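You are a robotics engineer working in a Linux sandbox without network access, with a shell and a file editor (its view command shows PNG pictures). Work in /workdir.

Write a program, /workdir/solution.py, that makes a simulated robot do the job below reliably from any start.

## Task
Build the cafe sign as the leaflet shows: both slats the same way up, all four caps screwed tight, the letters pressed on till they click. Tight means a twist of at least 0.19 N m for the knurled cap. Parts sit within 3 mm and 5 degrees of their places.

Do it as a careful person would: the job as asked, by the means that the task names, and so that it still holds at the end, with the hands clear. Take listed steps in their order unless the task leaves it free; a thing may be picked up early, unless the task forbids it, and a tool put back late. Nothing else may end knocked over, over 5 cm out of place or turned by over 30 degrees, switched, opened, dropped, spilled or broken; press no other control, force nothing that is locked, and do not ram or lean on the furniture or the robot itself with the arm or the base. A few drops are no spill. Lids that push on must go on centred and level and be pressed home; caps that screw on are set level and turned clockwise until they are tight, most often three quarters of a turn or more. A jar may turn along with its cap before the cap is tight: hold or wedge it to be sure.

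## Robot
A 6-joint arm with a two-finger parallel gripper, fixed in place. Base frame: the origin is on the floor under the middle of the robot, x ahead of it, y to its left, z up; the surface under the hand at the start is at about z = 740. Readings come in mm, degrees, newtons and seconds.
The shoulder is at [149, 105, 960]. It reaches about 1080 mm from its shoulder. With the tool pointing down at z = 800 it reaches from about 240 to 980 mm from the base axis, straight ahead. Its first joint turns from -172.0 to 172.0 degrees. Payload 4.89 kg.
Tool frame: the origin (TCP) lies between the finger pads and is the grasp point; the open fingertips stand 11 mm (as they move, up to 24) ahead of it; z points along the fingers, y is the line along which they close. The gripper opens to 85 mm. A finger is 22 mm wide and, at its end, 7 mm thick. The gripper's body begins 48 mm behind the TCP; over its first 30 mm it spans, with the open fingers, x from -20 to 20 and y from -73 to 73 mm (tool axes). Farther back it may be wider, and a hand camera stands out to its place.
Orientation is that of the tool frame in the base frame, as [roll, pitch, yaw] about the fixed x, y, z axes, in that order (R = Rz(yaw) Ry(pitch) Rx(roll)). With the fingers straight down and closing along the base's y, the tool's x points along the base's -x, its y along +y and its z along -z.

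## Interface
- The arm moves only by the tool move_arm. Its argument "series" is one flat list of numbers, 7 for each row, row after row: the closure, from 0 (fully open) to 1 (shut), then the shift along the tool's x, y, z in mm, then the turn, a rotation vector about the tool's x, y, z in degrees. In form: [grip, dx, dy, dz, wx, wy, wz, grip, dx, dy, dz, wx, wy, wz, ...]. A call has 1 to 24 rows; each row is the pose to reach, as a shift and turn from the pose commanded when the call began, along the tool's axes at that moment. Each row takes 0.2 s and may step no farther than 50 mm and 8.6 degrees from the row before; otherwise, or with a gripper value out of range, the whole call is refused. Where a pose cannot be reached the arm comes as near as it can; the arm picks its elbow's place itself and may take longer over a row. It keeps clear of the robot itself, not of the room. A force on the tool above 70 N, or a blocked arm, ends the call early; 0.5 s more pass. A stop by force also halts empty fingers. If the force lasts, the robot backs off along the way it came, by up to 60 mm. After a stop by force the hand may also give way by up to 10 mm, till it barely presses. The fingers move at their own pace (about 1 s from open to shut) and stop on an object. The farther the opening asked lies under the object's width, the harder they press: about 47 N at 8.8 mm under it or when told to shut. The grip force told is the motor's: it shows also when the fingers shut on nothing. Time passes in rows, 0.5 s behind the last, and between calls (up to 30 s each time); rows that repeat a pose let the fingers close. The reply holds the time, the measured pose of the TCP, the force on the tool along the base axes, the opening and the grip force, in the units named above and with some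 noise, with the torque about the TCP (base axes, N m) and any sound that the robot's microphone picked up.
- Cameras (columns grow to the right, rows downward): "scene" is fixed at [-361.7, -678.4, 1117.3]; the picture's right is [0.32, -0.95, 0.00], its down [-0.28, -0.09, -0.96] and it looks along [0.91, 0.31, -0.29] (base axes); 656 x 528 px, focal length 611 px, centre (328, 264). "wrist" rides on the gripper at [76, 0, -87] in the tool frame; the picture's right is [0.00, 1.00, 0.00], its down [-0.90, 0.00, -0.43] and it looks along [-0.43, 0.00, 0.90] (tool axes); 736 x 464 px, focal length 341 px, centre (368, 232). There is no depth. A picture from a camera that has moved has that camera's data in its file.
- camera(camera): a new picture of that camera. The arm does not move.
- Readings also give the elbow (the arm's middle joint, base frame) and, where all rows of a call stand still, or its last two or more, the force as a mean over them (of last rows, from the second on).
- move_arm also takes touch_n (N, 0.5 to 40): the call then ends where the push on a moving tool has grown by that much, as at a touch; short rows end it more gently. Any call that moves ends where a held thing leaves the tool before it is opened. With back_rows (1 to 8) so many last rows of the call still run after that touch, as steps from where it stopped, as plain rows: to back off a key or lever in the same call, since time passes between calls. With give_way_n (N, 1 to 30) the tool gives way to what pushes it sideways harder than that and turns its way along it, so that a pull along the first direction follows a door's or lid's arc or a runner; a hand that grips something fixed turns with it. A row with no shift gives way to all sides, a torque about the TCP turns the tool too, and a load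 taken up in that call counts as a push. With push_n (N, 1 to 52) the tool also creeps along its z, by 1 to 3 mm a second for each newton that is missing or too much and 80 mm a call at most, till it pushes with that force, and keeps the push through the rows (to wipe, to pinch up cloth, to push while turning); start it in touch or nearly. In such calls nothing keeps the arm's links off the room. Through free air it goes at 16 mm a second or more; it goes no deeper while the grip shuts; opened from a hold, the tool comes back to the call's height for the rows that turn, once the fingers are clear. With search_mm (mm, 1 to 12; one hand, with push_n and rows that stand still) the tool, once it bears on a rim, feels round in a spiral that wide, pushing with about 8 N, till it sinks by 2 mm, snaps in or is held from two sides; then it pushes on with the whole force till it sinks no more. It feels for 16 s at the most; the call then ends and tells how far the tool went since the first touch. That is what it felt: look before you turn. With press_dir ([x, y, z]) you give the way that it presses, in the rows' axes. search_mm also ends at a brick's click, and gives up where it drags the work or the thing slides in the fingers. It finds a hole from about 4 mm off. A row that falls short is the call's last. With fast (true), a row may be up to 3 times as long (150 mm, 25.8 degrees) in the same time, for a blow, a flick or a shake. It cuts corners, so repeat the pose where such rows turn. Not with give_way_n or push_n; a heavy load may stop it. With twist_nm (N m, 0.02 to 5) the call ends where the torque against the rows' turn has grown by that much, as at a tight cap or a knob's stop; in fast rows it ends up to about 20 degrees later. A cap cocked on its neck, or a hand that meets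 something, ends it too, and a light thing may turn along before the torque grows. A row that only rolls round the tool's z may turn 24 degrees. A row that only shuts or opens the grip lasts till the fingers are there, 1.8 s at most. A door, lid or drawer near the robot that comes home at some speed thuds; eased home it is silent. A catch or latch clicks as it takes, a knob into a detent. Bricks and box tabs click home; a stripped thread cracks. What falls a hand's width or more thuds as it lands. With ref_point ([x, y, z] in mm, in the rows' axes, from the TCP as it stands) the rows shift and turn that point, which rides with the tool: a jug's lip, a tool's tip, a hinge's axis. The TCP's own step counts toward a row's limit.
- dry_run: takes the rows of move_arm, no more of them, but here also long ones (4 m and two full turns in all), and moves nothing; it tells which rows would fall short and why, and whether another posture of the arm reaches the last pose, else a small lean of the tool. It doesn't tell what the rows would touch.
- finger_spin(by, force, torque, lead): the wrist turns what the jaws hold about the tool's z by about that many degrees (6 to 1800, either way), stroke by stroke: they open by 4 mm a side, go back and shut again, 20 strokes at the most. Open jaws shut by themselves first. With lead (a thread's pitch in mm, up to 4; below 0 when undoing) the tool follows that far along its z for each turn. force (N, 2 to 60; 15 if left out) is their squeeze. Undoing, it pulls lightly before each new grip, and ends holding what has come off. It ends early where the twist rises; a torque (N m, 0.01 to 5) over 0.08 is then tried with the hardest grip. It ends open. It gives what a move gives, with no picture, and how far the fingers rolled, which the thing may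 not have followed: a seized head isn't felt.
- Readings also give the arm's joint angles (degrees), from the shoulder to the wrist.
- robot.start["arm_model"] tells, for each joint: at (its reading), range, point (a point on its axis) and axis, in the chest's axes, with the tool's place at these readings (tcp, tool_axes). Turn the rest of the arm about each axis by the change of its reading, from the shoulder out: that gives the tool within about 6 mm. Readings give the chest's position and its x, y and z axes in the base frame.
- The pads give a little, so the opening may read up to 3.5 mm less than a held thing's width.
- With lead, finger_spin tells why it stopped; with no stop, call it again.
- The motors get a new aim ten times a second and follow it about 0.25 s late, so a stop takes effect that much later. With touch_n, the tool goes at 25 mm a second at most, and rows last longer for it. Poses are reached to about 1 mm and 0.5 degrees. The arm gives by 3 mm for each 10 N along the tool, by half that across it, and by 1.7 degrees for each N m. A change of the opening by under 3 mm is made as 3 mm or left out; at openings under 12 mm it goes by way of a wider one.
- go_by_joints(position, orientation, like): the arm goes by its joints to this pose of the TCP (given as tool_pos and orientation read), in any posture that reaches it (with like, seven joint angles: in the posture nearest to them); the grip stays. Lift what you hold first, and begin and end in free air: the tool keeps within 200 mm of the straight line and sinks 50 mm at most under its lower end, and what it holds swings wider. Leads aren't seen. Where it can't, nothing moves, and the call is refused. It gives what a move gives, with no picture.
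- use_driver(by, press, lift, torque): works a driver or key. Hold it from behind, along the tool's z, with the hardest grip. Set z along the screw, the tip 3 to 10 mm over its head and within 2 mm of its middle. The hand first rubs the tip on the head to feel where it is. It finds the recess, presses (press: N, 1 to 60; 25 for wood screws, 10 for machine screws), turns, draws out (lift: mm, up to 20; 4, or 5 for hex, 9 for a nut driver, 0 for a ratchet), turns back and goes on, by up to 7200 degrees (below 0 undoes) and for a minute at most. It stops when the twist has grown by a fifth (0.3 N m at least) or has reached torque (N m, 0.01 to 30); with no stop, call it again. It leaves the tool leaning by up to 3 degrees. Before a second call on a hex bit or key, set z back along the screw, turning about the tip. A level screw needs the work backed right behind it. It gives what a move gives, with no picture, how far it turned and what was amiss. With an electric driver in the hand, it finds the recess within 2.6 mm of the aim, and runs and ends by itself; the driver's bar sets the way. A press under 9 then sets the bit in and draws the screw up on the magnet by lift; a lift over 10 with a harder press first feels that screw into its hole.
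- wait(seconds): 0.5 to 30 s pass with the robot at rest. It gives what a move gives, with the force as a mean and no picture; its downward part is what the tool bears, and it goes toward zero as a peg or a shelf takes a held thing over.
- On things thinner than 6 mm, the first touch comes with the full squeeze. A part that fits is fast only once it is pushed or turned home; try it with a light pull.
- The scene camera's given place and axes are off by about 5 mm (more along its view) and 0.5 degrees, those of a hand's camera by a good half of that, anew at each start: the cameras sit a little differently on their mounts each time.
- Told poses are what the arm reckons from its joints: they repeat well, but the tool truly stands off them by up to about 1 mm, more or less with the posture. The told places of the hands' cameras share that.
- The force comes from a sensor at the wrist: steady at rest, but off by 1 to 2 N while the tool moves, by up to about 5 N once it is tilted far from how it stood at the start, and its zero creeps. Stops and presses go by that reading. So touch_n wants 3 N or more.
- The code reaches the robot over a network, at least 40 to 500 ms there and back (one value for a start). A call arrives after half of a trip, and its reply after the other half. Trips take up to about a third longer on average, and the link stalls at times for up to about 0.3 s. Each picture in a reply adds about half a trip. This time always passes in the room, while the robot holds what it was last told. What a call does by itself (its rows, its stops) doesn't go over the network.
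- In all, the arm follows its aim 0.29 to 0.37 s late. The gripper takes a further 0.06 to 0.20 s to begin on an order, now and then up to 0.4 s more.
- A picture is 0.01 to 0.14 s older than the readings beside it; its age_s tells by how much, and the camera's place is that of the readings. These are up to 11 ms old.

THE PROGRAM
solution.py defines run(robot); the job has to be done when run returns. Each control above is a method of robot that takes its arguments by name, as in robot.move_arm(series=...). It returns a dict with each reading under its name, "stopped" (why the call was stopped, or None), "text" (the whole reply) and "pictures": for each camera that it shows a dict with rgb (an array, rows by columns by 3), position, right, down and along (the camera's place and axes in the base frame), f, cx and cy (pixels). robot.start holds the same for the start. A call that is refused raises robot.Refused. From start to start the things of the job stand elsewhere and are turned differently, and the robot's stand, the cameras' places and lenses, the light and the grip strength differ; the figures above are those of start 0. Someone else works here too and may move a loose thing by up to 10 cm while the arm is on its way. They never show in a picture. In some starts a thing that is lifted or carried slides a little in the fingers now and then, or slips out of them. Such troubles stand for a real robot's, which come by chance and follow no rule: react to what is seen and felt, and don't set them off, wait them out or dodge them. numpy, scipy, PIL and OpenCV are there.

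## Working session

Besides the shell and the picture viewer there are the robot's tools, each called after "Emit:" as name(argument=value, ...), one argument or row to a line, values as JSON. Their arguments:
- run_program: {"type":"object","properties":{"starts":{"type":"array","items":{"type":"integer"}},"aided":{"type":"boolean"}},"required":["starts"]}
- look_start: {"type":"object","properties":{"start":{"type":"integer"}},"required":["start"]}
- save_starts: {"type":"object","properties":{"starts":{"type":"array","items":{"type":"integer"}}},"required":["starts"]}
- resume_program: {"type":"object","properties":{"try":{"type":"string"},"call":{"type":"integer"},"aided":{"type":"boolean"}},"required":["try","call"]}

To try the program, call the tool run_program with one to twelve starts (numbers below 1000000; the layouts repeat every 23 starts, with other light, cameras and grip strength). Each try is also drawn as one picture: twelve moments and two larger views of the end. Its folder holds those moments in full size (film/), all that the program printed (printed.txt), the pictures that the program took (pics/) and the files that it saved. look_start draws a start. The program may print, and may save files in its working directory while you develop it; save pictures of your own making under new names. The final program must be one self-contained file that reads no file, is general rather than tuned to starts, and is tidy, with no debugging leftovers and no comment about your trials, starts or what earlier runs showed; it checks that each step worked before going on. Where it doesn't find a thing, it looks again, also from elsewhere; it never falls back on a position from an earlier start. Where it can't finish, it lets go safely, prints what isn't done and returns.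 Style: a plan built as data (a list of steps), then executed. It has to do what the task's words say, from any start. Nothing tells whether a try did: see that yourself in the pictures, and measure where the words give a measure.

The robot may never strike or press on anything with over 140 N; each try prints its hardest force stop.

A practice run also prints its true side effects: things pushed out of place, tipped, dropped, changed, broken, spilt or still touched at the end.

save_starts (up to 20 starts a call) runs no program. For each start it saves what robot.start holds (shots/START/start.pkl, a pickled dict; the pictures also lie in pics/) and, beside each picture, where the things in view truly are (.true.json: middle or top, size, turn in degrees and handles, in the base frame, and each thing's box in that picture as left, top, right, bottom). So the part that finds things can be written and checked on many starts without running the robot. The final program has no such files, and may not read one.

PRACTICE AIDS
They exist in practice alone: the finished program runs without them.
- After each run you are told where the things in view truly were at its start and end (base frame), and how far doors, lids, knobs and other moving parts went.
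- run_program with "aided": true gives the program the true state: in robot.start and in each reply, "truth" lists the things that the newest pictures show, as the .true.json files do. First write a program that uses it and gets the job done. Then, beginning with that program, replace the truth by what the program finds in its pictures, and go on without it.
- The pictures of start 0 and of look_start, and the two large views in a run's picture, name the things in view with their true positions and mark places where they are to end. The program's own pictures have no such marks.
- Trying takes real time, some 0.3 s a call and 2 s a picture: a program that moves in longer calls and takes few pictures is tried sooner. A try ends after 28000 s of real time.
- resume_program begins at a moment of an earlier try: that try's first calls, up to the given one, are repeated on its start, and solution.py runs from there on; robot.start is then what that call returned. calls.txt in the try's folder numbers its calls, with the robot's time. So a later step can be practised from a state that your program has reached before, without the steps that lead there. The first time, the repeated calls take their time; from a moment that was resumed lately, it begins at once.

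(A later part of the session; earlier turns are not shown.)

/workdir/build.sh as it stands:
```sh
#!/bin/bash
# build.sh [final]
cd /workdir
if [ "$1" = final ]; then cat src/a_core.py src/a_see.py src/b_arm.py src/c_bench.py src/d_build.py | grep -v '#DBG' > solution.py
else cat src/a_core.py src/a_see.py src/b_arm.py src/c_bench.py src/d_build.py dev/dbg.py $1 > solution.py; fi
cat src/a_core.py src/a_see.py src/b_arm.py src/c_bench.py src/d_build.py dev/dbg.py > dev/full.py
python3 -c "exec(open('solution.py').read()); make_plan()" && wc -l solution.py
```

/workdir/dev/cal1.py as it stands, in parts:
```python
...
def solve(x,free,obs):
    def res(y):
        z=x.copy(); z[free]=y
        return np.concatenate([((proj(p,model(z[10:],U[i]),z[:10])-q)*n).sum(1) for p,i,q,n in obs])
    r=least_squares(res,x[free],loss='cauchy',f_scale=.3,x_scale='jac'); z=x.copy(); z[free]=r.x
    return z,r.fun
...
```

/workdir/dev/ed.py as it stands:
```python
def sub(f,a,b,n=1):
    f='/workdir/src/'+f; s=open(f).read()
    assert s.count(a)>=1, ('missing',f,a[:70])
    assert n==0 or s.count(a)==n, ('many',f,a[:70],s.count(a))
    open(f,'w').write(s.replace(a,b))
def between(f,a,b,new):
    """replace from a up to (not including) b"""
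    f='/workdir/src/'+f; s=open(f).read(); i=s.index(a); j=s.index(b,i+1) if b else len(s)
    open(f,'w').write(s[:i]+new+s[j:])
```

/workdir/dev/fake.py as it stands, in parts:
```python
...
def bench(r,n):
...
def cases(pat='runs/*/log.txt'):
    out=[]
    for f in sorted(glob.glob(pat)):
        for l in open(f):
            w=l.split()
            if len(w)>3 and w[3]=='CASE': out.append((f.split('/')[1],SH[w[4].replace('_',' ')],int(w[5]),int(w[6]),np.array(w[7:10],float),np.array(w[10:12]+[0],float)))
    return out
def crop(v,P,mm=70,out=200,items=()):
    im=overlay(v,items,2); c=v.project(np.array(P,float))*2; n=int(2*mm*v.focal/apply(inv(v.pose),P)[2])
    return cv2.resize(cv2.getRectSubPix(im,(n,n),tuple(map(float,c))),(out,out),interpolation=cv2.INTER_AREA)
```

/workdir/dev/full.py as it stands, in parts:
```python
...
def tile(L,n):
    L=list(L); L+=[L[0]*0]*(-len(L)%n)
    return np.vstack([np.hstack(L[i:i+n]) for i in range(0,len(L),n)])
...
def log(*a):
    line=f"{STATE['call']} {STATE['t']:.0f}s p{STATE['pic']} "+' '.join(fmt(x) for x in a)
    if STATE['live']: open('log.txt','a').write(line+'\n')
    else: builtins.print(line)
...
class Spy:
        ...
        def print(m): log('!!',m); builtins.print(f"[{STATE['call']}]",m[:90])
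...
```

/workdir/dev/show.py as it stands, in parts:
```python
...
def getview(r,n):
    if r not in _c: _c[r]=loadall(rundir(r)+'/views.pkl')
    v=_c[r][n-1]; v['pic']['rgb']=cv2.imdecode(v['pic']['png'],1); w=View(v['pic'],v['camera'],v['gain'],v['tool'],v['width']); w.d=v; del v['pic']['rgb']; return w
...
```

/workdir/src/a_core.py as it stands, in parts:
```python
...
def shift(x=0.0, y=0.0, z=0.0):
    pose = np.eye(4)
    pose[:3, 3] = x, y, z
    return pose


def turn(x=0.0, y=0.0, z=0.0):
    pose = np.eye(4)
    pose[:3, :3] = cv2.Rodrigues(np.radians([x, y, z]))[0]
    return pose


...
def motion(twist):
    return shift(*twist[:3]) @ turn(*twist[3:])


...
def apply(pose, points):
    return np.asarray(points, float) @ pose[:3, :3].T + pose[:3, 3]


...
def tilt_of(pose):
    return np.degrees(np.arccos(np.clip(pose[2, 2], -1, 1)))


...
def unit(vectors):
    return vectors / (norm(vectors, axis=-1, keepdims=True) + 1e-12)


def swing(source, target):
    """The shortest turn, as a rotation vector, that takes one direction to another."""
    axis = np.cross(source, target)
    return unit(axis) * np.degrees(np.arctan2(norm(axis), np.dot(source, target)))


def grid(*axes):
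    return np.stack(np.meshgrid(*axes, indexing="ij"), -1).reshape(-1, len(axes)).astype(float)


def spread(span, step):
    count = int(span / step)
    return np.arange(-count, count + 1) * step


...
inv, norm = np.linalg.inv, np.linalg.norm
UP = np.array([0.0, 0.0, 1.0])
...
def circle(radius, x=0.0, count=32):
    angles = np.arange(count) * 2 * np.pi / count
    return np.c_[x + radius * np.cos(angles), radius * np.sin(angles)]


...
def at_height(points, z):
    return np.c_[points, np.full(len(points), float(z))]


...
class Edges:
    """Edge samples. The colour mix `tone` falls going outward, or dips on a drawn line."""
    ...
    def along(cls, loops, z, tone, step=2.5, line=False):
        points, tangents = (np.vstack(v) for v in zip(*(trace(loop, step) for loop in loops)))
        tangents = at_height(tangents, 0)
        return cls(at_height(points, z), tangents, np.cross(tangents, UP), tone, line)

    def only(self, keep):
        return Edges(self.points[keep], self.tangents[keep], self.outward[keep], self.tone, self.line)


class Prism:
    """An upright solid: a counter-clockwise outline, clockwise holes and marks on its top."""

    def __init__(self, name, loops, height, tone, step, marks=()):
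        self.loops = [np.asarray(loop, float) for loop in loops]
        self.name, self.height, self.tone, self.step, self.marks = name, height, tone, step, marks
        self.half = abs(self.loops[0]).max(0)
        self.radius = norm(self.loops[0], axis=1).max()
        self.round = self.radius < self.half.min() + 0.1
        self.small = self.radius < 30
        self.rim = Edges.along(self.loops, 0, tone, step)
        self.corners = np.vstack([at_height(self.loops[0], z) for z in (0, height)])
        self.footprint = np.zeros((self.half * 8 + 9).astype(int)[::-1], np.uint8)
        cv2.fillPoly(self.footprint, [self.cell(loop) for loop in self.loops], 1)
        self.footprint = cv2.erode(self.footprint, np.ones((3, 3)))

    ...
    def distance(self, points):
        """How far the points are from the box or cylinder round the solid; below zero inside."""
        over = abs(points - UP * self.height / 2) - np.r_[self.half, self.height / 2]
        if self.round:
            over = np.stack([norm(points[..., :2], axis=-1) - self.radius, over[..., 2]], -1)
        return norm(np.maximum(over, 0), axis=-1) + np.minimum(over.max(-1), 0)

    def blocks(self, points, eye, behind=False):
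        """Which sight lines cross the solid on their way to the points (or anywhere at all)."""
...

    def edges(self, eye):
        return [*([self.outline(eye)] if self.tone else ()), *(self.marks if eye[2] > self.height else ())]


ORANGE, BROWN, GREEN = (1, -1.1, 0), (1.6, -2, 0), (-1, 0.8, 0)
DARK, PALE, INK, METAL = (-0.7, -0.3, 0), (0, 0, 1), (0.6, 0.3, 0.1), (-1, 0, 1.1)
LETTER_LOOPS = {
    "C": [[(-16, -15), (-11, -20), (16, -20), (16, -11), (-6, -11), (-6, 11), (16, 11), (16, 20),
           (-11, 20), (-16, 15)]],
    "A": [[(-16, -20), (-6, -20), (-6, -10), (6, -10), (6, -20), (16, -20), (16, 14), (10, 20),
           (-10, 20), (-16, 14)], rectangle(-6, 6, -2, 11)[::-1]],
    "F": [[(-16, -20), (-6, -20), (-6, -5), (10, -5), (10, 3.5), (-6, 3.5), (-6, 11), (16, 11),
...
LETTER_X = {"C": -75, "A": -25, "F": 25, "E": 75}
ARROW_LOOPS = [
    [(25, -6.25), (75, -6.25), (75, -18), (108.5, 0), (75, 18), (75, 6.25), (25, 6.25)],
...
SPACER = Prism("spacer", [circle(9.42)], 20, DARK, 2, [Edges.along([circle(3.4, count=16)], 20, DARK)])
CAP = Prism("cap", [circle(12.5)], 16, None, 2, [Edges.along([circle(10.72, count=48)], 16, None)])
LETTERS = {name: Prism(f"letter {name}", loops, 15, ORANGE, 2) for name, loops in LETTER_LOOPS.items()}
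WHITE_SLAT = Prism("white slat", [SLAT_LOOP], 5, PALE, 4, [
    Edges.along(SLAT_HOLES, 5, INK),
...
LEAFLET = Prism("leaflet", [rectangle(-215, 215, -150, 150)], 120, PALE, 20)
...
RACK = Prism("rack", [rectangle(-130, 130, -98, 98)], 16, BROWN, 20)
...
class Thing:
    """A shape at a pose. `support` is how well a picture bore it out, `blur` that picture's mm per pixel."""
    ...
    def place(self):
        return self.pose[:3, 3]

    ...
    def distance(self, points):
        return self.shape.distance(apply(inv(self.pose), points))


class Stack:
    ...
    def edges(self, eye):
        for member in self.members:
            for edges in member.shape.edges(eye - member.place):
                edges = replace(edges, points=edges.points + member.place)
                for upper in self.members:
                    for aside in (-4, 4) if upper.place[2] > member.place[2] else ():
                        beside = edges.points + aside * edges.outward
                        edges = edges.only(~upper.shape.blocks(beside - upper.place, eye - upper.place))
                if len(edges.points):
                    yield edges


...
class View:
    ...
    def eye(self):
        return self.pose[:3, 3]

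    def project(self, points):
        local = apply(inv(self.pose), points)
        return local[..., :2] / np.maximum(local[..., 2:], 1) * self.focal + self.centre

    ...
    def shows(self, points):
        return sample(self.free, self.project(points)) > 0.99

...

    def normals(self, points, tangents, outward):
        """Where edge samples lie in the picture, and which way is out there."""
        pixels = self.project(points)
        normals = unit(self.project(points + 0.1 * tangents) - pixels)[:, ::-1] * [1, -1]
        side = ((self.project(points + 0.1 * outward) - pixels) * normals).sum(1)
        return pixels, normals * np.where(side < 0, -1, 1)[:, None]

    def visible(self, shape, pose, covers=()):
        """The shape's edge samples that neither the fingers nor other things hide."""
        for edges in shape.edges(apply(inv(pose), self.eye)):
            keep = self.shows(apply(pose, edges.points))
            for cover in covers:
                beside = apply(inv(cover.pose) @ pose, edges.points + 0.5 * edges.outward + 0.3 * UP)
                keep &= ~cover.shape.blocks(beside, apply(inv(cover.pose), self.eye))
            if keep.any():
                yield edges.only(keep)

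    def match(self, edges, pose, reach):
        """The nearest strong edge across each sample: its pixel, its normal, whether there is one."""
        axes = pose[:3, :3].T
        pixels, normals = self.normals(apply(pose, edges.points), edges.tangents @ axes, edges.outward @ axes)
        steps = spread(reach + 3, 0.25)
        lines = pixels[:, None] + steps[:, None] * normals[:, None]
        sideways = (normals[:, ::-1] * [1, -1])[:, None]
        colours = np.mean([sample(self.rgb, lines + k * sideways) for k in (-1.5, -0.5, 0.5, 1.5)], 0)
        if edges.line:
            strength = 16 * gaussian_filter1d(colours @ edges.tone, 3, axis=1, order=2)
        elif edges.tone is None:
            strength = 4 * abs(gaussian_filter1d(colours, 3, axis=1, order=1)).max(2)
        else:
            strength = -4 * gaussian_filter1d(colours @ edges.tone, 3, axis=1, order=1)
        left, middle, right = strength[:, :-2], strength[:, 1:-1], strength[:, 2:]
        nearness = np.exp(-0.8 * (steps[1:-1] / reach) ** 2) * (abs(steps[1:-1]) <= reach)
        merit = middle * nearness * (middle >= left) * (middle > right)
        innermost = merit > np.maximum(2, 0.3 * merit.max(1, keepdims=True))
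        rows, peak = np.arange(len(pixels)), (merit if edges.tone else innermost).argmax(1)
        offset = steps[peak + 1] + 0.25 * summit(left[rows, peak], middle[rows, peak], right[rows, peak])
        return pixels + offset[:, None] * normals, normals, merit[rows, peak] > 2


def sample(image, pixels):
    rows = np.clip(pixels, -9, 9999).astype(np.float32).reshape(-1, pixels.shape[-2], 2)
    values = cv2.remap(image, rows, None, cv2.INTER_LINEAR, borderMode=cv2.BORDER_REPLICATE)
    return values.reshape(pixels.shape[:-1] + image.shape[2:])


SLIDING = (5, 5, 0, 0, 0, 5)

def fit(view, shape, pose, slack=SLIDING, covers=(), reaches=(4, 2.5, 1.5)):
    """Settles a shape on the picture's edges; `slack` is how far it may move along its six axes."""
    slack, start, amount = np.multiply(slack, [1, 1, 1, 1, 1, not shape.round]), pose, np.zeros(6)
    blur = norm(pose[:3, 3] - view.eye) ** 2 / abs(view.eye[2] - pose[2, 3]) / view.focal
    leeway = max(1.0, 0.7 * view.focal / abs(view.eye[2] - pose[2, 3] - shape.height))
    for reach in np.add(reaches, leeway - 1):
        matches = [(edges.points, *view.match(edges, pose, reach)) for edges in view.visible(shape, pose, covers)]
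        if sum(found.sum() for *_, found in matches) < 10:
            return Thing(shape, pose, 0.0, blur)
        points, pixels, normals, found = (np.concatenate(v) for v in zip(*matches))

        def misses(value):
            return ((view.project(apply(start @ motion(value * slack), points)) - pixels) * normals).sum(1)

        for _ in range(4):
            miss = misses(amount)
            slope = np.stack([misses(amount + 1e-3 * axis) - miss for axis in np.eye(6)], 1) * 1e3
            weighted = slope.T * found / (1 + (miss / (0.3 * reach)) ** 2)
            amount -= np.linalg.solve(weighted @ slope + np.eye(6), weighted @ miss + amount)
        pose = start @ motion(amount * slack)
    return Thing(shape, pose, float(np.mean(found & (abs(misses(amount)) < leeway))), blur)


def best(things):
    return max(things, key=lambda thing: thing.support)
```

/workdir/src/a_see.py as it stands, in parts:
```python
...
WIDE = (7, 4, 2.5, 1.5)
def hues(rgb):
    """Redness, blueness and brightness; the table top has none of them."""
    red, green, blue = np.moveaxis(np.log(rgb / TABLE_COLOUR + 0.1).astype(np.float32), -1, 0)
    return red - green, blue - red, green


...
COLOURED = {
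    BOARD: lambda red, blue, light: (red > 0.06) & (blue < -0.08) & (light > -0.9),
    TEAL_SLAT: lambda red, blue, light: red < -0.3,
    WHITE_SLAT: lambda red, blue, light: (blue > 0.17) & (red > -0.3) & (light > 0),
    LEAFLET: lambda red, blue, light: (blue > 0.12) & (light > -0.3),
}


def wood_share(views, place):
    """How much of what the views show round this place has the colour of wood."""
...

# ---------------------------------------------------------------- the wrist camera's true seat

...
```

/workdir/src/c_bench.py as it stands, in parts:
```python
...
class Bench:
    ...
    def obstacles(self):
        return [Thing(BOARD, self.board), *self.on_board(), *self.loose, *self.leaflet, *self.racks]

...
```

View /workdir/dev/a.jpg

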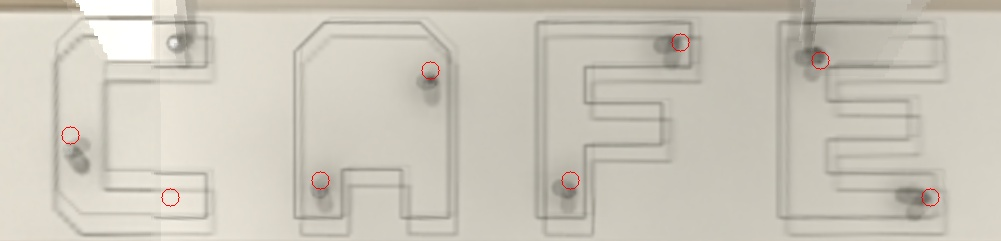

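```bash
cd /workdir; cat > /tmp/e.py <<'EOF'
exec(open('/workdir/dev/ed.py').read())
import re
between('a_core.py','def fit(','def best','''def fit(views, shape, pose, slack=SLIDING, covers=(), reaches=(4, 2.5, 1.5)):
    """Settles a shape on the edges in the views; `slack` is how far it may move along its six axes."""
    slack, start, amount = np.multiply(slack, [1, 1, 1, 1, 1, not shape.round]), pose, np.zeros(6)
    ray, focal = views[0].eye - pose[:3, 3], views[0].focal
    blur, leeway = ray @ ray / abs(ray[2]) / focal, max(1.0, 0.7 * focal / abs(ray[2] - shape.height))
    cameras = np.array([inv(view.pose) for view in views])
    for reach in np.add(reaches, leeway - 1):
        matches = [(np.full(len(edges.points), i), edges.points, *view.match(edges, pose, reach))
                   for i, view in enumerate(views) for edges in view.visible(shape, pose, covers)]
        if sum(found.sum() for *_, found in matches) < 10:
            return Thing(shape, pose, 0.0, blur)
        which, points, pixels, normals, found = (np.concatenate(v) for v in zip(*matches))

        def misses(value):
            local = np.einsum("nij,nj->ni", cameras[which], at_height(apply(start @ motion(value * slack), points), 1))
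            return ((local[:, :2] / local[:, 2:3] * focal + views[0].centre - pixels) * normals).sum(1)

        for _ in range(4):
            miss = misses(amount)
            slope = np.stack([misses(amount + 1e-3 * axis) - miss for axis in np.eye(6)], 1) * 1e3
            weighted = slope.T * found / (1 + (miss / (0.3 * reach)) ** 2)
            amount -= np.linalg.solve(weighted @ slope + np.eye(6), weighted @ miss + amount)
        pose = start @ motion(amount * slack)
    return Thing(shape, pose, float(np.mean(found & (abs(misses(amount)) < leeway))), blur)


''')
for f in ('a_see.py','c_bench.py','d_build.py'):
    s=open('/workdir/src/'+f).read(); s=re.sub(r'\bfit\(view,','fit([view],',s); open('/workdir/src/'+f,'w').write(s)
sub('a_core.py','''tone, step, marks=()):''','''tone, step, marks=(), bores=()):''')
sub('a_core.py','''"""An upright solid: a counter-clockwise outline, clockwise holes and marks on its top."""''','''"""An upright solid: a counter-clockwise outline, clockwise holes, marks on top, bores underneath."""''')
sub('a_core.py','''        self.half = abs''','''        self.bores = at_height(np.reshape(bores, (-1, 2)), 0)
        self.half = abs''')
sub('a_core.py','''ORANGE, BROWN, GREEN =''','''class Mirror(Prism):
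    """A polished cylinder with a bevel round its top. Its rims show only where it mirrors the ceiling."""

    def edges(self, eye):
        rise = unit(eye - UP * self.height / 2)[2]
        rims = [Edges.along([circle(self.radius - 0.2, count=48)], z, None) for z in (0, self.height - 0.8)]
        if abs(rise) > 0.65:
            return self.marks if rise > 0 else rims[:1]
        return [replace(rim, outward=np.tile(UP * side, (len(rim.points), 1))).only(rim.outward @ unit(eye) > 0.2)
                for rim, side in zip(rims, (-1, 1))]


ORANGE, BROWN, GREEN =''')
between('a_core.py','CAP = Prism','WHITE_SLAT =','''CAP = Prism("cap", [circle(12.5)], 16, None, 2, [Edges.along([circle(10.72, count=48)], 16, None)], [(0, 0)])
LETTERS = {name: Prism(f"letter {name}", loops, 15, ORANGE, 2, bores=LETTER_PINS[name])
           for name, loops in LETTER_LOOPS.items()}
''')
sub('a_core.py','''ARROW_LOOPS = [''','''LETTER_PINS = {"C": [(-10.5, -7), (10.5, 15.5)], "A": [(-11, -14), (11, 8)],
               "F": [(-11, -13.5), (9.5, 15.5)], "E": [(-11.5, 13), (8.5, -15.5)]}
ARROW_LOOPS = [''')
# edges get the world's up
between('a_core.py','class Mirror','ORANGE, BROWN','''class Mirror(Prism):
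    """A polished cylinder with a bevel round its top. Only what mirrors the ceiling stands out."""

    def __init__(self, name, radius, height, bevel):
        top = Edges.along([circle(radius - bevel, count=48)], height, None)
        super().__init__(name, [circle(radius)], height, None, 2, [top], [(0, 0)])
        self.rims = [Edges.along([circle(radius - 0.2, count=48)], z, None) for z in (0, height - bevel / 3)]

    def edges(self, eye, up):
        if abs(up[2]) > 0.7:
            return self.marks if up[2] > 0 else self.rims[:1]
        arcs = [rim.only(rim.outward @ unit(up + unit(eye)) > 0.45) for rim in self.rims]
        return [replace(arc, outward=0 * arc.outward + side * UP, tone=METAL) for arc, side in zip(arcs, (-1, 1))]


''')
sub('a_core.py','''CAP = Prism("cap", [circle(12.5)], 16, None, 2, [Edges.along([circle(10.72, count=48)], 16, None)], [(0, 0)])''','CAP = Mirror("cap", 12.5, 16, 1.78)')
sub('a_core.py','def edges(self, eye):','def edges(self, eye, up):',2)
sub('a_core.py','member.shape.edges(eye - member.place)','member.shape.edges(eye - member.place, up)')
sub('a_core.py','shape.edges(apply(inv(pose), self.eye))','shape.edges(apply(inv(pose), self.eye), pose[2, :3])')
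sub('a_see.py','''    LEAFLET: lambda red, blue, light: (blue > 0.12) & (light > -0.3),
''','''    LEAFLET: lambda red, blue, light: (blue > 0.12) & (light > -0.3),
    SPACER: lambda red, blue, light: (blue > 0.1) & (red > -0.25) & (light < -0.45),
    CAP: lambda red, blue, light: (blue > 0.15) & (red > -0.35) & (red < 0.05),
    **dict.fromkeys(LETTERS.values(), lambda red, blue, light: red + 0.4 * np.minimum(blue + 0.3, 0.4).clip(0) > 0.33),
''')
sub('a_see.py','''# ---------------------------------------------------------------- the wrist camera's''','''# ---------------------------------------------------------------- finding a part that has fallen

def edge_field(view, tone):
    """For each pixel the direction of the edge near it, as a doubled angle, weighted by how plain it is."""
    image = cv2.GaussianBlur(view.rgb @ np.float32(tone) if tone else view.rgb, (0, 0), 1)
    down, right = np.gradient(np.atleast_3d(image), axis=(0, 1))
    field = ((right + 1j * down) ** 2).mean(2)
    field *= view.free / (abs(field) + 9)
    return cv2.GaussianBlur(np.dstack([field.real, field.imag]).astype(np.float32), (0, 0), 2)


def bore_depth(views, part):
    """How much darker than their surroundings the part's bores look, in the views that face its underside."""
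    depths, ring = [], at_height(circle(4.8 if part.shape.round else 3.2, count=12), 0)
    for view in views:
        for bore in part.shape.bores if unit(apply(inv(part.pose), view.eye))[2] > 0.2 else ():
            rgb, seen = view.colours(apply(part.pose, bore + np.array([0.25 * ring, ring])))
            if seen.all():
                inside, outside = np.log(rgb[..., 0] + 10)
                depths.append(np.percentile(outside, 30) - np.percentile(inside, 30))
    return np.clip(depths, 0, 0.5)


def stances(shape, aslant):
    """Turns about the shape's middle that put one of its faces on top, or one of its edges or corners."""
    tops = [top for top in grid(*[(-1, 0, 1)] * 3) if top.any() and (abs(top).sum() > 1) == aslant]
    for top in tops:
        if not shape.round or top[1] == 0 <= top[0]:
            tip = turn(*swing(top, UP)) if top[:2].any() else turn(y=90 - 90 * top[2])
            for yaw in range(0, 360, 360 if shape.round and top[0] == 0 else 15):
                yield turn(z=yaw) @ tip @ shift(z=-shape.height / 2)


def find_fallen(views, shape, place, covers):
    """A small part near this place, however it lies; or None. Its colour tells where, its edges how."""
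    spots = grid(place[0] + spread(60, 3), place[1] + spread(60, 3), np.arange(8, 66, 3))
    colours = [cv2.GaussianBlur(COLOURED[shape](*hues(view.rgb)) * view.free, (0, 0), shape.radius * 0.8) for view in views]
    votes = np.mean([sample(colour, view.project(spots.reshape(41, -1, 3) + 4 * UP)).ravel()
                     for view, colour in zip(views, colours)], 0)
    room = np.min([cover.distance(spots) for cover in covers], 0)
    votes *= (room > 5) & (np.minimum(room, spots[:, 2]) < shape.radius + 3)
    spots = spots[votes > max(0.1, 0.65 * votes.max())]
    fields, found = [edge_field(view, shape.tone) for view in views], []
    for aslant in (False, True) if len(spots) else ():
        guesses = []
        for stance in stances(shape, aslant):
            pose, scores = shift(*spots.mean(0)) @ stance, []
            for view, field in zip(views, fields):
                for edges in shape.edges(apply(inv(pose), view.eye), pose[2, :3]):
                    edges = edges.only(slice(None, None, 2))
                    _, normals = view.normals(edges, pose)
                    values = sample(field, view.project(spots + apply(stance, edges.points)[:, None]))
                    scores.append((values @ [1, 1j] / (normals @ [1, 1j])[:, None] ** 2).real)
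            score = np.vstack(scores).mean(0)
            guesses.append(Thing(shape, shift(*spots[score.argmax()]) @ stance, score.max()))
        for guess in sorted(guesses, key=lambda guess: -guess.support)[:8]:
            part = fit(views, shape, guess.pose, (3, 3, 3, 10, 10, 10), covers, WIDE)
            depths = bore_depth(views, part)
            log('  fallen?', aslant, len(spots), guess.support, part.support, part.middle, part.pose[2, :3], depths)  #DBG
            part.support += 0.5 * (depths - 0.15).sum() / (len(depths) + 1)
            found.append(part)
        if best(found).support > 0.8:
            break
    return best(found) if found and best(found).support > 0.55 else None


# ---------------------------------------------------------------- the wrist camera's''')
between('a_core.py','    def normals','    def visible','''    def normals(self, edges, pose):
        """Where edge samples lie in the picture, and which way is out there."""
        pixels, ahead, outside = self.project(apply(pose, edges.points + 0.1 * np.array(
            [0 * edges.points, edges.tangents, edges.outward])))
        normals = unit(ahead - pixels)[:, ::-1] * [1, -1]
        return pixels, normals * np.where(((outside - pixels) * normals).sum(1) < 0, -1, 1)[:, None]

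''')
between('a_core.py','        axes = pose[:3, :3].T','        steps = spread','''        pixels, normals = self.normals(edges, pose)
''')
EOF
python3 /tmp/e.py; ./build.sh
cat > dev/t10.py <<'EOF'
import sys; A=sys.argv[1:]
exec(open('dev/fake.py').read())
from multiprocessing import Pool
C=cases(); quiet=not A
if quiet: log=lambda *a:None
def one(i):
    r,s,a,b,c,_=C[i]
    if c[2]<0: return None
    V=[getview(r,n) for n in range(a+1,b+1)]; B=bench(r,a); t=time.time()
    p=find_fallen(V,s,c+[12,-15,0],[o for o in B.obstacles() if o.shape is not RACK])
    ims=[crop(v,c,70,150,[(s,p.pose)] if p else []) for v in V[:2]]; cv2.putText(ims[0],str(i),(3,14),0,.5,(0,255,255),1)
    return f'{i} {s.name[-6:]} z{c[2]:.0f} '+(f's{p.support:.2f} e{norm(p.middle-c):.1f} tilt{tilt_of(p.pose):.0f}' if p else 'NONE')+f' {time.time()-t:.0f}s',ims
cv2.setNumThreads(1)
R=[x for x in Pool(4).map(one,[int(a) for a in A] or range(len(C))) if x]
print(' | '.join(x[0] for x in R)); cv2.imwrite('dev/a.jpg',tile(sum((x[1] for x in R),[]),12))
EOF
nproc; export OMP_NUM_THREADS=1 OPENBLAS_NUM_THREADS=1; time python3 dev/t10.py
```

```text
1596 solution.py
2
0 cap z31 s0.73 e1.4 tilt17 4s | 1 tter C z7 s1.00 e1.1 tilt180 6s | 2 tter A z35 s0.92 e0.7 tilt95 6s | 3 cap z51 s0.89 e0.7 tilt3 2s | 4 cap z31 s0.77 e58.4 tilt139 5s | 5 cap z8 s1.00 e0.5 tilt179 1s | 6 tter F z51 s0.94 e1.4 tilt3 5s | 7 cap z13 s0.66 e2.5 tilt34 4s | 8 tter A z17 s0.97 e1.0 tilt150 6s | 9 spacer z27 s1.00 e0.6 tilt90 2s | 10 tter E z25 s0.99 e1.3 tilt180 6s | 11 tter C z25 s1.00 e1.3 tilt180 5s | 12 spacer z28 s0.99 e0.9 tilt0 2s | 13 spacer z9 s1.00 e0.6 tilt90 2s | 14 spacer z40 s1.00 e51.9 tilt89 2s | 15 cap z8 s0.92 e0.4 tilt174 2s | 16 tter E z7 s0.98 e1.0 tilt180 5s | 17 tter F z16 s0.93 e0.4 tilt90 4s | 18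 tter A z7 s0.98 e1.2 tilt180 5s | 19 cap z31 s0.95 e19.6 tilt44 4s | 20 cap z51 s0.88 e1.0 tilt174 2s | 21 cap z8 s1.00 e0.3 tilt179 2s | 22 cap z8 s0.87 e0.3 tilt1 2s | 23 tter C z50 s1.00 e0.6 tilt180 6s | 24 cap z13 s0.59 e2.0 tilt19 3s | 25 tter A z50 s1.00 e1.1 tilt180 5s | 26 tter F z50 s0.93 e0.8 tilt1 6s | 27 cap z30 s0.69 e3.0 tilt24 4s | 28 cap z51 s0.91 e1.0 tilt1 2s | 29 tter C z34 s0.93 e1.1 tilt90 6s | 30 tter F z7 s0.86 e0.7 tilt1 4s | 31 cap z51 s0.86 e0.5 tilt1 3s | 32 cap z13 s0.64 e5.2 tilt153 3s | 33 cap z12 s0.78 e0.5 tilt90 3s | 34 tter E z7 s0.97 e0.7 tilt180 5s | 35 tter A z16 s0.91 e0.3 tilt90 6s | 36 tter C z7 s0.97 e0.8 tilt179 5s | 37 tter F z47 s0.93 e0.6 tilt25 5s | 38 tter A z50 s1.00 e0.5 tilt179 3s | 40 tter E z7 s0.97 e0.7 tilt180 5s | 42 tter C z54 s1.00 e0.8 tilt168 5s | 43 cap z8 s0.88 e1.1 tilt2 1s | 44 cap z51 s0.92 e0.4 tilt1 1s
real	0m44.301s
user	1m24.903s
sys	0m1.770s
```

```bash
cd /workdir; export OMP_NUM_THREADS=1 OPENBLAS_NUM_THREADS=1; sed -i 's/view.eye))\[2\] > 0.2 else/view.eye))[2] < -0.2 else/' src/a_see.py; ./build.sh; sed -i 's/Pool(4)/Pool(1 if A else 2)/' dev/t10.py; python3 dev/t10.py 24 7 32 | cut -c9-150
```

```text
1596 solution.py
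  fallen? False 72 0.29 0.43 [320.96 442.04 9.39] [1.00 -0.00 -0.02] [0.00]
  fallen? False 72 0.29 0.54 [318.74 444.17 10.65] [0.93 -0.01 0.36] [0.00]
  fallen? False 72 0.29 0.50 [322.29 443.46 7.46] [1.00 -0.00 0.03] [0.03]
  fallen? False 72 0.29 0.53 [324.06 445.84 8.06] [0.96 0.01 0.27] [0.00]
  fallen? False 72 0.21 0.65 [321.10 442.36 12.85] [0.24 -0.21 0.95] []
  fallen? False 72 0.19 0.43 [325.17 443.72 8.88] [0.99 -0.00 0.14] [0.00]
  fallen? False 72 0.19 0.46 [325.52 442.88 8.15] [1.00 0.00 -0.09] [0.00 0.00]
  fallen? False 72 0.18 0.43 [322.75 441.88 8.68] [1.00 -0.00 0.02] [0.00]
  fallen? True 72 0.25 0.36 [317.64 442.57 15.39] [0.86 -0.00 0.51] []
  fallen? True 72 0.24 0.36 [320.29 443.26 13.91] [0.87 -0.08 0.48] []
  fallen? True 72 0.23 0.27 [323.99 441.18 14.98] [0.81 -0.03 0.58] []
  fallen? True 72 0.23 0.54 [320.68 445.98 15.95] [0.73 0.07 0.68] []
  fallen? True 72 0.22 0.15 [323.82 443.17 12.60] [0.82 0.04 0.57] []
  fallen? True 72 0.22 0.40 [320.84 439.36 14.94] [0.74 -0.07 0.67] []
  fallen? True 72 0.21 0.44 [319.77 445.44 14.90] [0.67 -0.09 0.74] []
  fallen? True 72 0.21 0.30 [321.98 443.70 10.46] [0.74 0.04 -0.67] [0.00 0.00 0.00]
  fallen? False 1517 0.41 0.42 [584.33 488.95 10.36] [1.00 -0.00 -0.02] [0.00]
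  fallen? False 1517 0.38 0.42 [583.70 489.65 10.48] [1.00 0.00 0.04] [0.00]
  fallen? False 1517 0.38 0.42 [583.51 488.98 10.47] [1.00 0.00 -0.03] [0.01]
  fallen? False 1517 0.36 0.42 [580.24 489.85 10.34] [1.00 -0.01 0.09] [0.00]
  fallen? False 1517 0.29 0.71 [577.68 464.29 13.96] [-0.55 0.13 0.83] []
  fallen? False 1517 0.29 0.59 [579.48 486.72 8.24] [0.99 -0.02 -0.14] [0.00 0.00 0.00]
  fallen? False 1517 0.28 0.42 [582.83 486.81 7.76] [1.00 0.01 0.08] [0.01]
  fallen? False 1517 0.27 0.50 [579.97 465.59 10.95] [0.98 0.00 -0.22] [0.00 0.00]
  fallen? True 1517 0.29 0.66 [583.99 509.31 32.20] [0.67 0.04 0.74] []
  fallen? True 1517 0.27 0.43 [576.76 463.76 16.54] [0.75 -0.07 0.66] []
  fallen? True 1517 0.27 0.30 [578.43 467.25 15.31] [0.86 -0.02 0.51] []
  fallen? True 1517 0.26 0.18 [576.45 465.17 18.62] [0.82 -0.05 0.57] []
  fallen? True 1517 0.26 0.28 [580.17 462.07 20.32] [0.79 -0.09 0.61] []
  fallen? True 1517 0.25 0.37 [578.12 461.62 16.67] [0.70 -0.09 -0.71] [0.00 0.00 0.00 0.11]
  fallen? True 1517 0.25 0.32 [577.39 464.20 15.59] [0.89 0.04 -0.45] [0.11 0.00 0.00]
  fallen? True 1517 0.25 0.27 [578.05 466.68 15.10] [0.88 0.09 0.47] []
  fallen? False 889 0.43 0.43 [459.78 542.68 32.08] [0.99 0.00 0.13] [0.06 0.00]
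  fallen? False 889 0.42 0.54 [458.33 548.57 31.09] [1.00 0.00 0.00] [0.00]
  fallen? False 889 0.35 0.62 [494.04 591.40 12.58] [-0.09 0.06 0.99] []
  fallen? False 889 0.34 0.64 [496.19 593.35 8.90] [-0.30 0.33 -0.89] [0.00 0.00 0.00 0.03]
  fallen? False 889 0.34 0.50 [461.86 542.18 31.11] [1.00 0.00 -0.00] [0.03 0.01]
  fallen? False 889 0.34 0.55 [458.40 548.26 31.15] [1.00 0.00 -0.01] [0.00]
  fallen? False 889 0.30 0.55 [494.03 590.91 11.45] [1.00 -0.00 -0.03] [0.00 0.00]
  fallen? False 889 0.30 0.53 [493.88 590.40 11.46] [1.00 0.00 0.03] [0.00 0.00]
  fallen? True 889 0.38 0.00 [463.03 549.02 28.90] [0.73 -0.00 -0.69] [0.00 0.00]
  fallen? True 889 0.37 0.00 [458.00 552.00 26.00] [0.71 0.00 0.71] []
  fallen? True 889 0.36 0.00 [461.00 546.00 26.00] [0.71 0.00 0.71] []
  fallen? True 889 0.35 0.00 [465.56 545.88 28.86] [0.72 -0.00 -0.69] [0.00 0.00]
  fallen? True 889 0.33 0.19 [495.09 591.94 13.00] [0.69 -0.03 0.72] []
  fallen? True 889 0.33 0.38 [494.80 592.70 13.49] [0.73 -0.07 0.68] []
  fallen? True 889 0.32 0.48 [492.72 595.41 14.94] [0.68 -0.10 0.73] []
  fallen? True 889 0.31 0.00 [464.84 546.38 28.16] [0.72 -0.05 -0.69] [0.00 0.00 0.00]
13 s0.65 e2.0 tilt19 1s | 7 cap z13 s0.71 e2.5 tilt34 2s | 32 cap z13 s0.62 e0.6 tilt6 1s
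```

```bash
cd /workdir; export OMP_NUM_THREADS=1 OPENBLAS_NUM_THREADS=1; cat > /tmp/e.py <<'EOF'
exec(open('/workdir/dev/ed.py').read())
between('a_core.py','class Mirror','ORANGE, BROWN','''class Knurled(Prism):
    """A polished, knurled cylinder with a bevel round its top. Only what mirrors the ceiling stands out."""

    def __init__(self, name, radius, height, bevel):
        top = Edges.along([circle(radius - bevel, count=48)], height, None)
        super().__init__(name, [circle(radius)], height, None, 2, [top], [(0, 0)])
        self.foot = Edges.along([circle(radius - 0.2, count=48)], 0, None)

    def edges(self, eye, up):
        if abs(up[2]) > 0.8:
            return self.marks if up[2] > 0 else [self.foot]
        arc = self.foot.only(self.foot.outward @ unit((up + unit(eye)) * [1, 1, 0]) > 0.5)
        axis = np.tile(UP, (len(arc.points), 1))
        return [Edges(arc.points, arc.tangents, -axis, METAL),
                Edges(arc.points + (self.height - 0.6) * UP, arc.tangents, axis, METAL),
                *(Edges(arc.points + z * UP, axis, arc.tangents, None) for z in (4, self.height - 5))]


''')
EOF
python3 /tmp/e.py; ./build.sh; python3 dev/t10.py
```

```text
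Traceback (most recent call last):
  File "<string>", line 1, in <module>
    exec(open('solution.py').read()); make_plan()
    ~~~~^^^^^^^^^^^^^^^^^^^^^^^^^^^^
  File "<string>", line 263, in <module>
NameError: name 'Mirror' is not defined
Traceback (most recent call last):
  File "/workdir/dev/t10.py", line 2, in <module>
    exec(open('dev/fake.py').read())
    ~~~~^^^^^^^^^^^^^^^^^^^^^^^^^^^^
  File "<string>", line 1, in <module>
  File "<string>", line 2, in <module>
  File "<string>", line 263, in <module>
NameError: name 'Mirror' is not defined
```

View /workdir/dev/a.jpg

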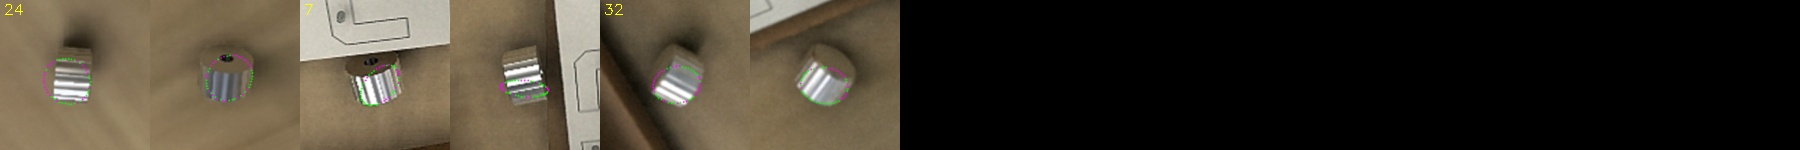

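```bash
cd /workdir; export OMP_NUM_THREADS=1 OPENBLAS_NUM_THREADS=1; sed -i 's/CAP = Mirror/CAP = Knurled/' src/a_core.py; ./build.sh && python3 dev/t10.py
```

```text
1599 solution.py
0 cap z31 s0.77 e1.4 tilt17 3s | 1 tter C z7 s0.99 e1.1 tilt0 3s | 2 tter A z35 s0.95 e0.7 tilt95 3s | 3 cap z51 s0.95 e0.7 tilt3 1s | 4 cap z31 s0.70 e41.8 tilt178 3s | 5 cap z8 s1.14 e0.5 tilt179 1s | 6 tter F z51 s1.00 e1.4 tilt3 2s | 7 cap z13 s0.71 e2.5 tilt34 3s | 8 tter A z17 s1.12 e1.0 tilt150 3s | 9 spacer z27 s1.00 e0.6 tilt90 1s | 10 tter E z25 s0.98 e1.3 tilt0 2s | 11 tter C z25 s1.15 e1.3 tilt180 2s | 12 spacer z28 s0.99 e0.9 tilt0 1s | 13 spacer z9 s1.00 e0.6 tilt90 1s | 14 spacer z40 s1.00 e51.9 tilt89 1s | 15 cap z8 s0.92 e1.0 tilt2 1s | 16 tter E z7 s0.97 e1.0 tilt0 2s | 17 tter F z16 s1.02 e0.4 tilt90 2s | 18 tter A z7 s0.98 e1.2 tilt0 2s | 19 cap z31 s0.76 e2.1 tilt14 3s | 20 cap z51 s0.91 e0.7 tilt2 1s | 21 cap z8 s1.12 e0.3 tilt179 1s | 22 cap z8 s0.93 e0.3 tilt1 1s | 23 tter C z50 s0.99 e0.9 tilt0 3s | 24 cap z13 s0.87 e3.2 tilt97 1s | 25 tter A z50 s1.00 e1.2 tilt0 3s | 26 tter F z50 s0.99 e0.8 tilt1 2s | 27 cap z30 s0.94 e33.5 tilt46 3s | 28 cap z51 s0.97 e1.0 tilt1 1s | 29 tter C z34 s0.98 e1.1 tilt90 3s | 30 tter F z7 s0.92 e0.7 tilt1 2s | 31 cap z51 s0.92 e0.5 tilt1 2s | 32 cap z13 s0.79 e0.6 tilt90 2s | 33 cap z12 s0.70 e3.2 tilt95 2s | 34 tter E z7 s1.13 e0.7 tilt180 2s | 35 tter A z16 s1.01 e0.3 tilt90 2s | 36 tter C z7 s1.12 e0.8 tilt179 2s | 37 tter F z47 s0.99 e0.6 tilt25 3s | 38 tter A z50 s0.98 e0.6 tilt1 3s | 40 tter E z7 s0.97 e0.7 tilt0 3s | 42 tter C z54 s1.00 e0.8 tilt12 3s | 43 cap z8 s0.94 e1.1 tilt2 1s | 44 cap z51 s0.98 e0.4 tilt1 2s
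```

```bash
cd /workdir; export OMP_NUM_THREADS=1 OPENBLAS_NUM_THREADS=1; cat > /tmp/e.py <<'EOF'
exec(open('/workdir/dev/ed.py').read())
between('a_see.py','def find_fallen','# ----------------------------------------------------------------','''def likely_spots(views, shape, place, covers):
    """Where round this place the middle of a small part can be, going by its colour; and which views see there."""
    spots = grid(place[0] + spread(60, 3), place[1] + spread(60, 3), np.arange(7, 66, 3))
    room = np.min([cover.distance(spots) for cover in covers], 0)
    spots = spots[(room > 6) & (np.minimum(room, spots[:, 2]) < shape.radius + 4)]
    votes, sights = 0, []
    for view in views:
        tops = spots + 5 * UP
        hidden = [cover.shape.blocks(apply(inv(cover.pose), tops), apply(inv(cover.pose), view.eye)) for cover in covers]
        colour = cv2.GaussianBlur(COLOURED[shape](*hues(view.rgb)) * view.free, (0, 0), 0.8 * shape.radius)
        sights.append(view.shows(tops) & ~np.any(hidden, 0))
        votes = votes + sights[-1] * sample(colour, view.project(tops))
    votes = votes / (np.sum(sights, 0) + 1)
    likely = votes > max(0.08, 0.55 * votes.max(initial=0))
    return spots[likely], np.array(sights)[:, likely]


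def find_fallen(views, shape, place, covers):
    """A small part near this place, however it lies; or None. Its colour tells where, its edges how."""
    spots, sights = likely_spots(views, shape, place, covers)
    fields, found = [edge_field(view, shape.tone) for view in views], []
    for aslant in (False, True) if len(spots) else ():
        guesses = []
        for stance in stances(shape, aslant):
            pose, score, count = shift(*spots.mean(0)) @ stance, 0, 10
            for view, field, sight in zip(views, fields, sights):
                for edges in shape.edges(apply(inv(pose), view.eye), pose[2, :3]):
                    edges = edges.only(slice(None, None, 2))
                    normals = view.normals(edges, pose)[1] @ [1, 1j]
                    values = sample(field, view.project(spots + apply(stance, edges.points)[:, None])) @ [1, 1j]
                    score, count = score + sight * (normals ** -2 @ values).real, count + sight * len(normals)
            score = score / count
            guesses.append(Thing(shape, shift(*spots[score.argmax()]) @ stance, score.max()))
        for guess in sorted(guesses, key=lambda guess: -guess.support)[:8]:
            part = fit(views, shape, guess.pose, (1, 1, 1, 3, 3, 3), covers, WIDE[shape.round:])
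            depths = bore_depth(views, part)
            log('  fallen?', aslant, len(spots), guess.support, guess.middle, part.support, part.middle, part.pose[2, :3], depths)  #DBG
            leaning = 10 < tilt_of(part.pose) % 90 < 80
            part.support += 0.5 * (depths - 0.15).sum() / (len(depths) + 1) - 0.15 * leaning
            found.append(part)
        if best(found).support > 0.75:
            break
    return best(found) if found and best(found).support > 0.55 else None


''')
EOF
python3 /tmp/e.py; ./build.sh; python3 dev/t10.py 7 0 19 27 33| cut -c17-170 | awk '!/^ (True|False)/ || ($1=="False" && (n++%8)<4)'
```

```text
1611 solution.pymultiprocessing.pool.RemoteTraceback: 
"""
Traceback (most recent call last):
  File "/workdir/dev/t10.py", line 10, in one
    p=find_fallen(V,s,c+[12,-15,0],[o for o in B.obstacles() if o.shape is not RACK])
  File "<string>", line 663, in find_fallen
TypeError: slice indices must be integers or None or have an __index__ method
"""

The above exception was the direct cause of the following exception:

Traceback (most recent call last):
  File "/workdir/dev/t10.py", line 14, in <module>
    R=[x for x in Pool(1 if A else 2).map(one,[int(a) for a in A] or range(len(C))) if x]
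                  ~~~~~~~~~~~~~~~~~~~~~~~^^^^^^^^^^^^^^^^^^^^^^^^^^^^^^^^^^^^^^^^^^
TypeError: slice indices must be integers or None or have an __index__ method
```

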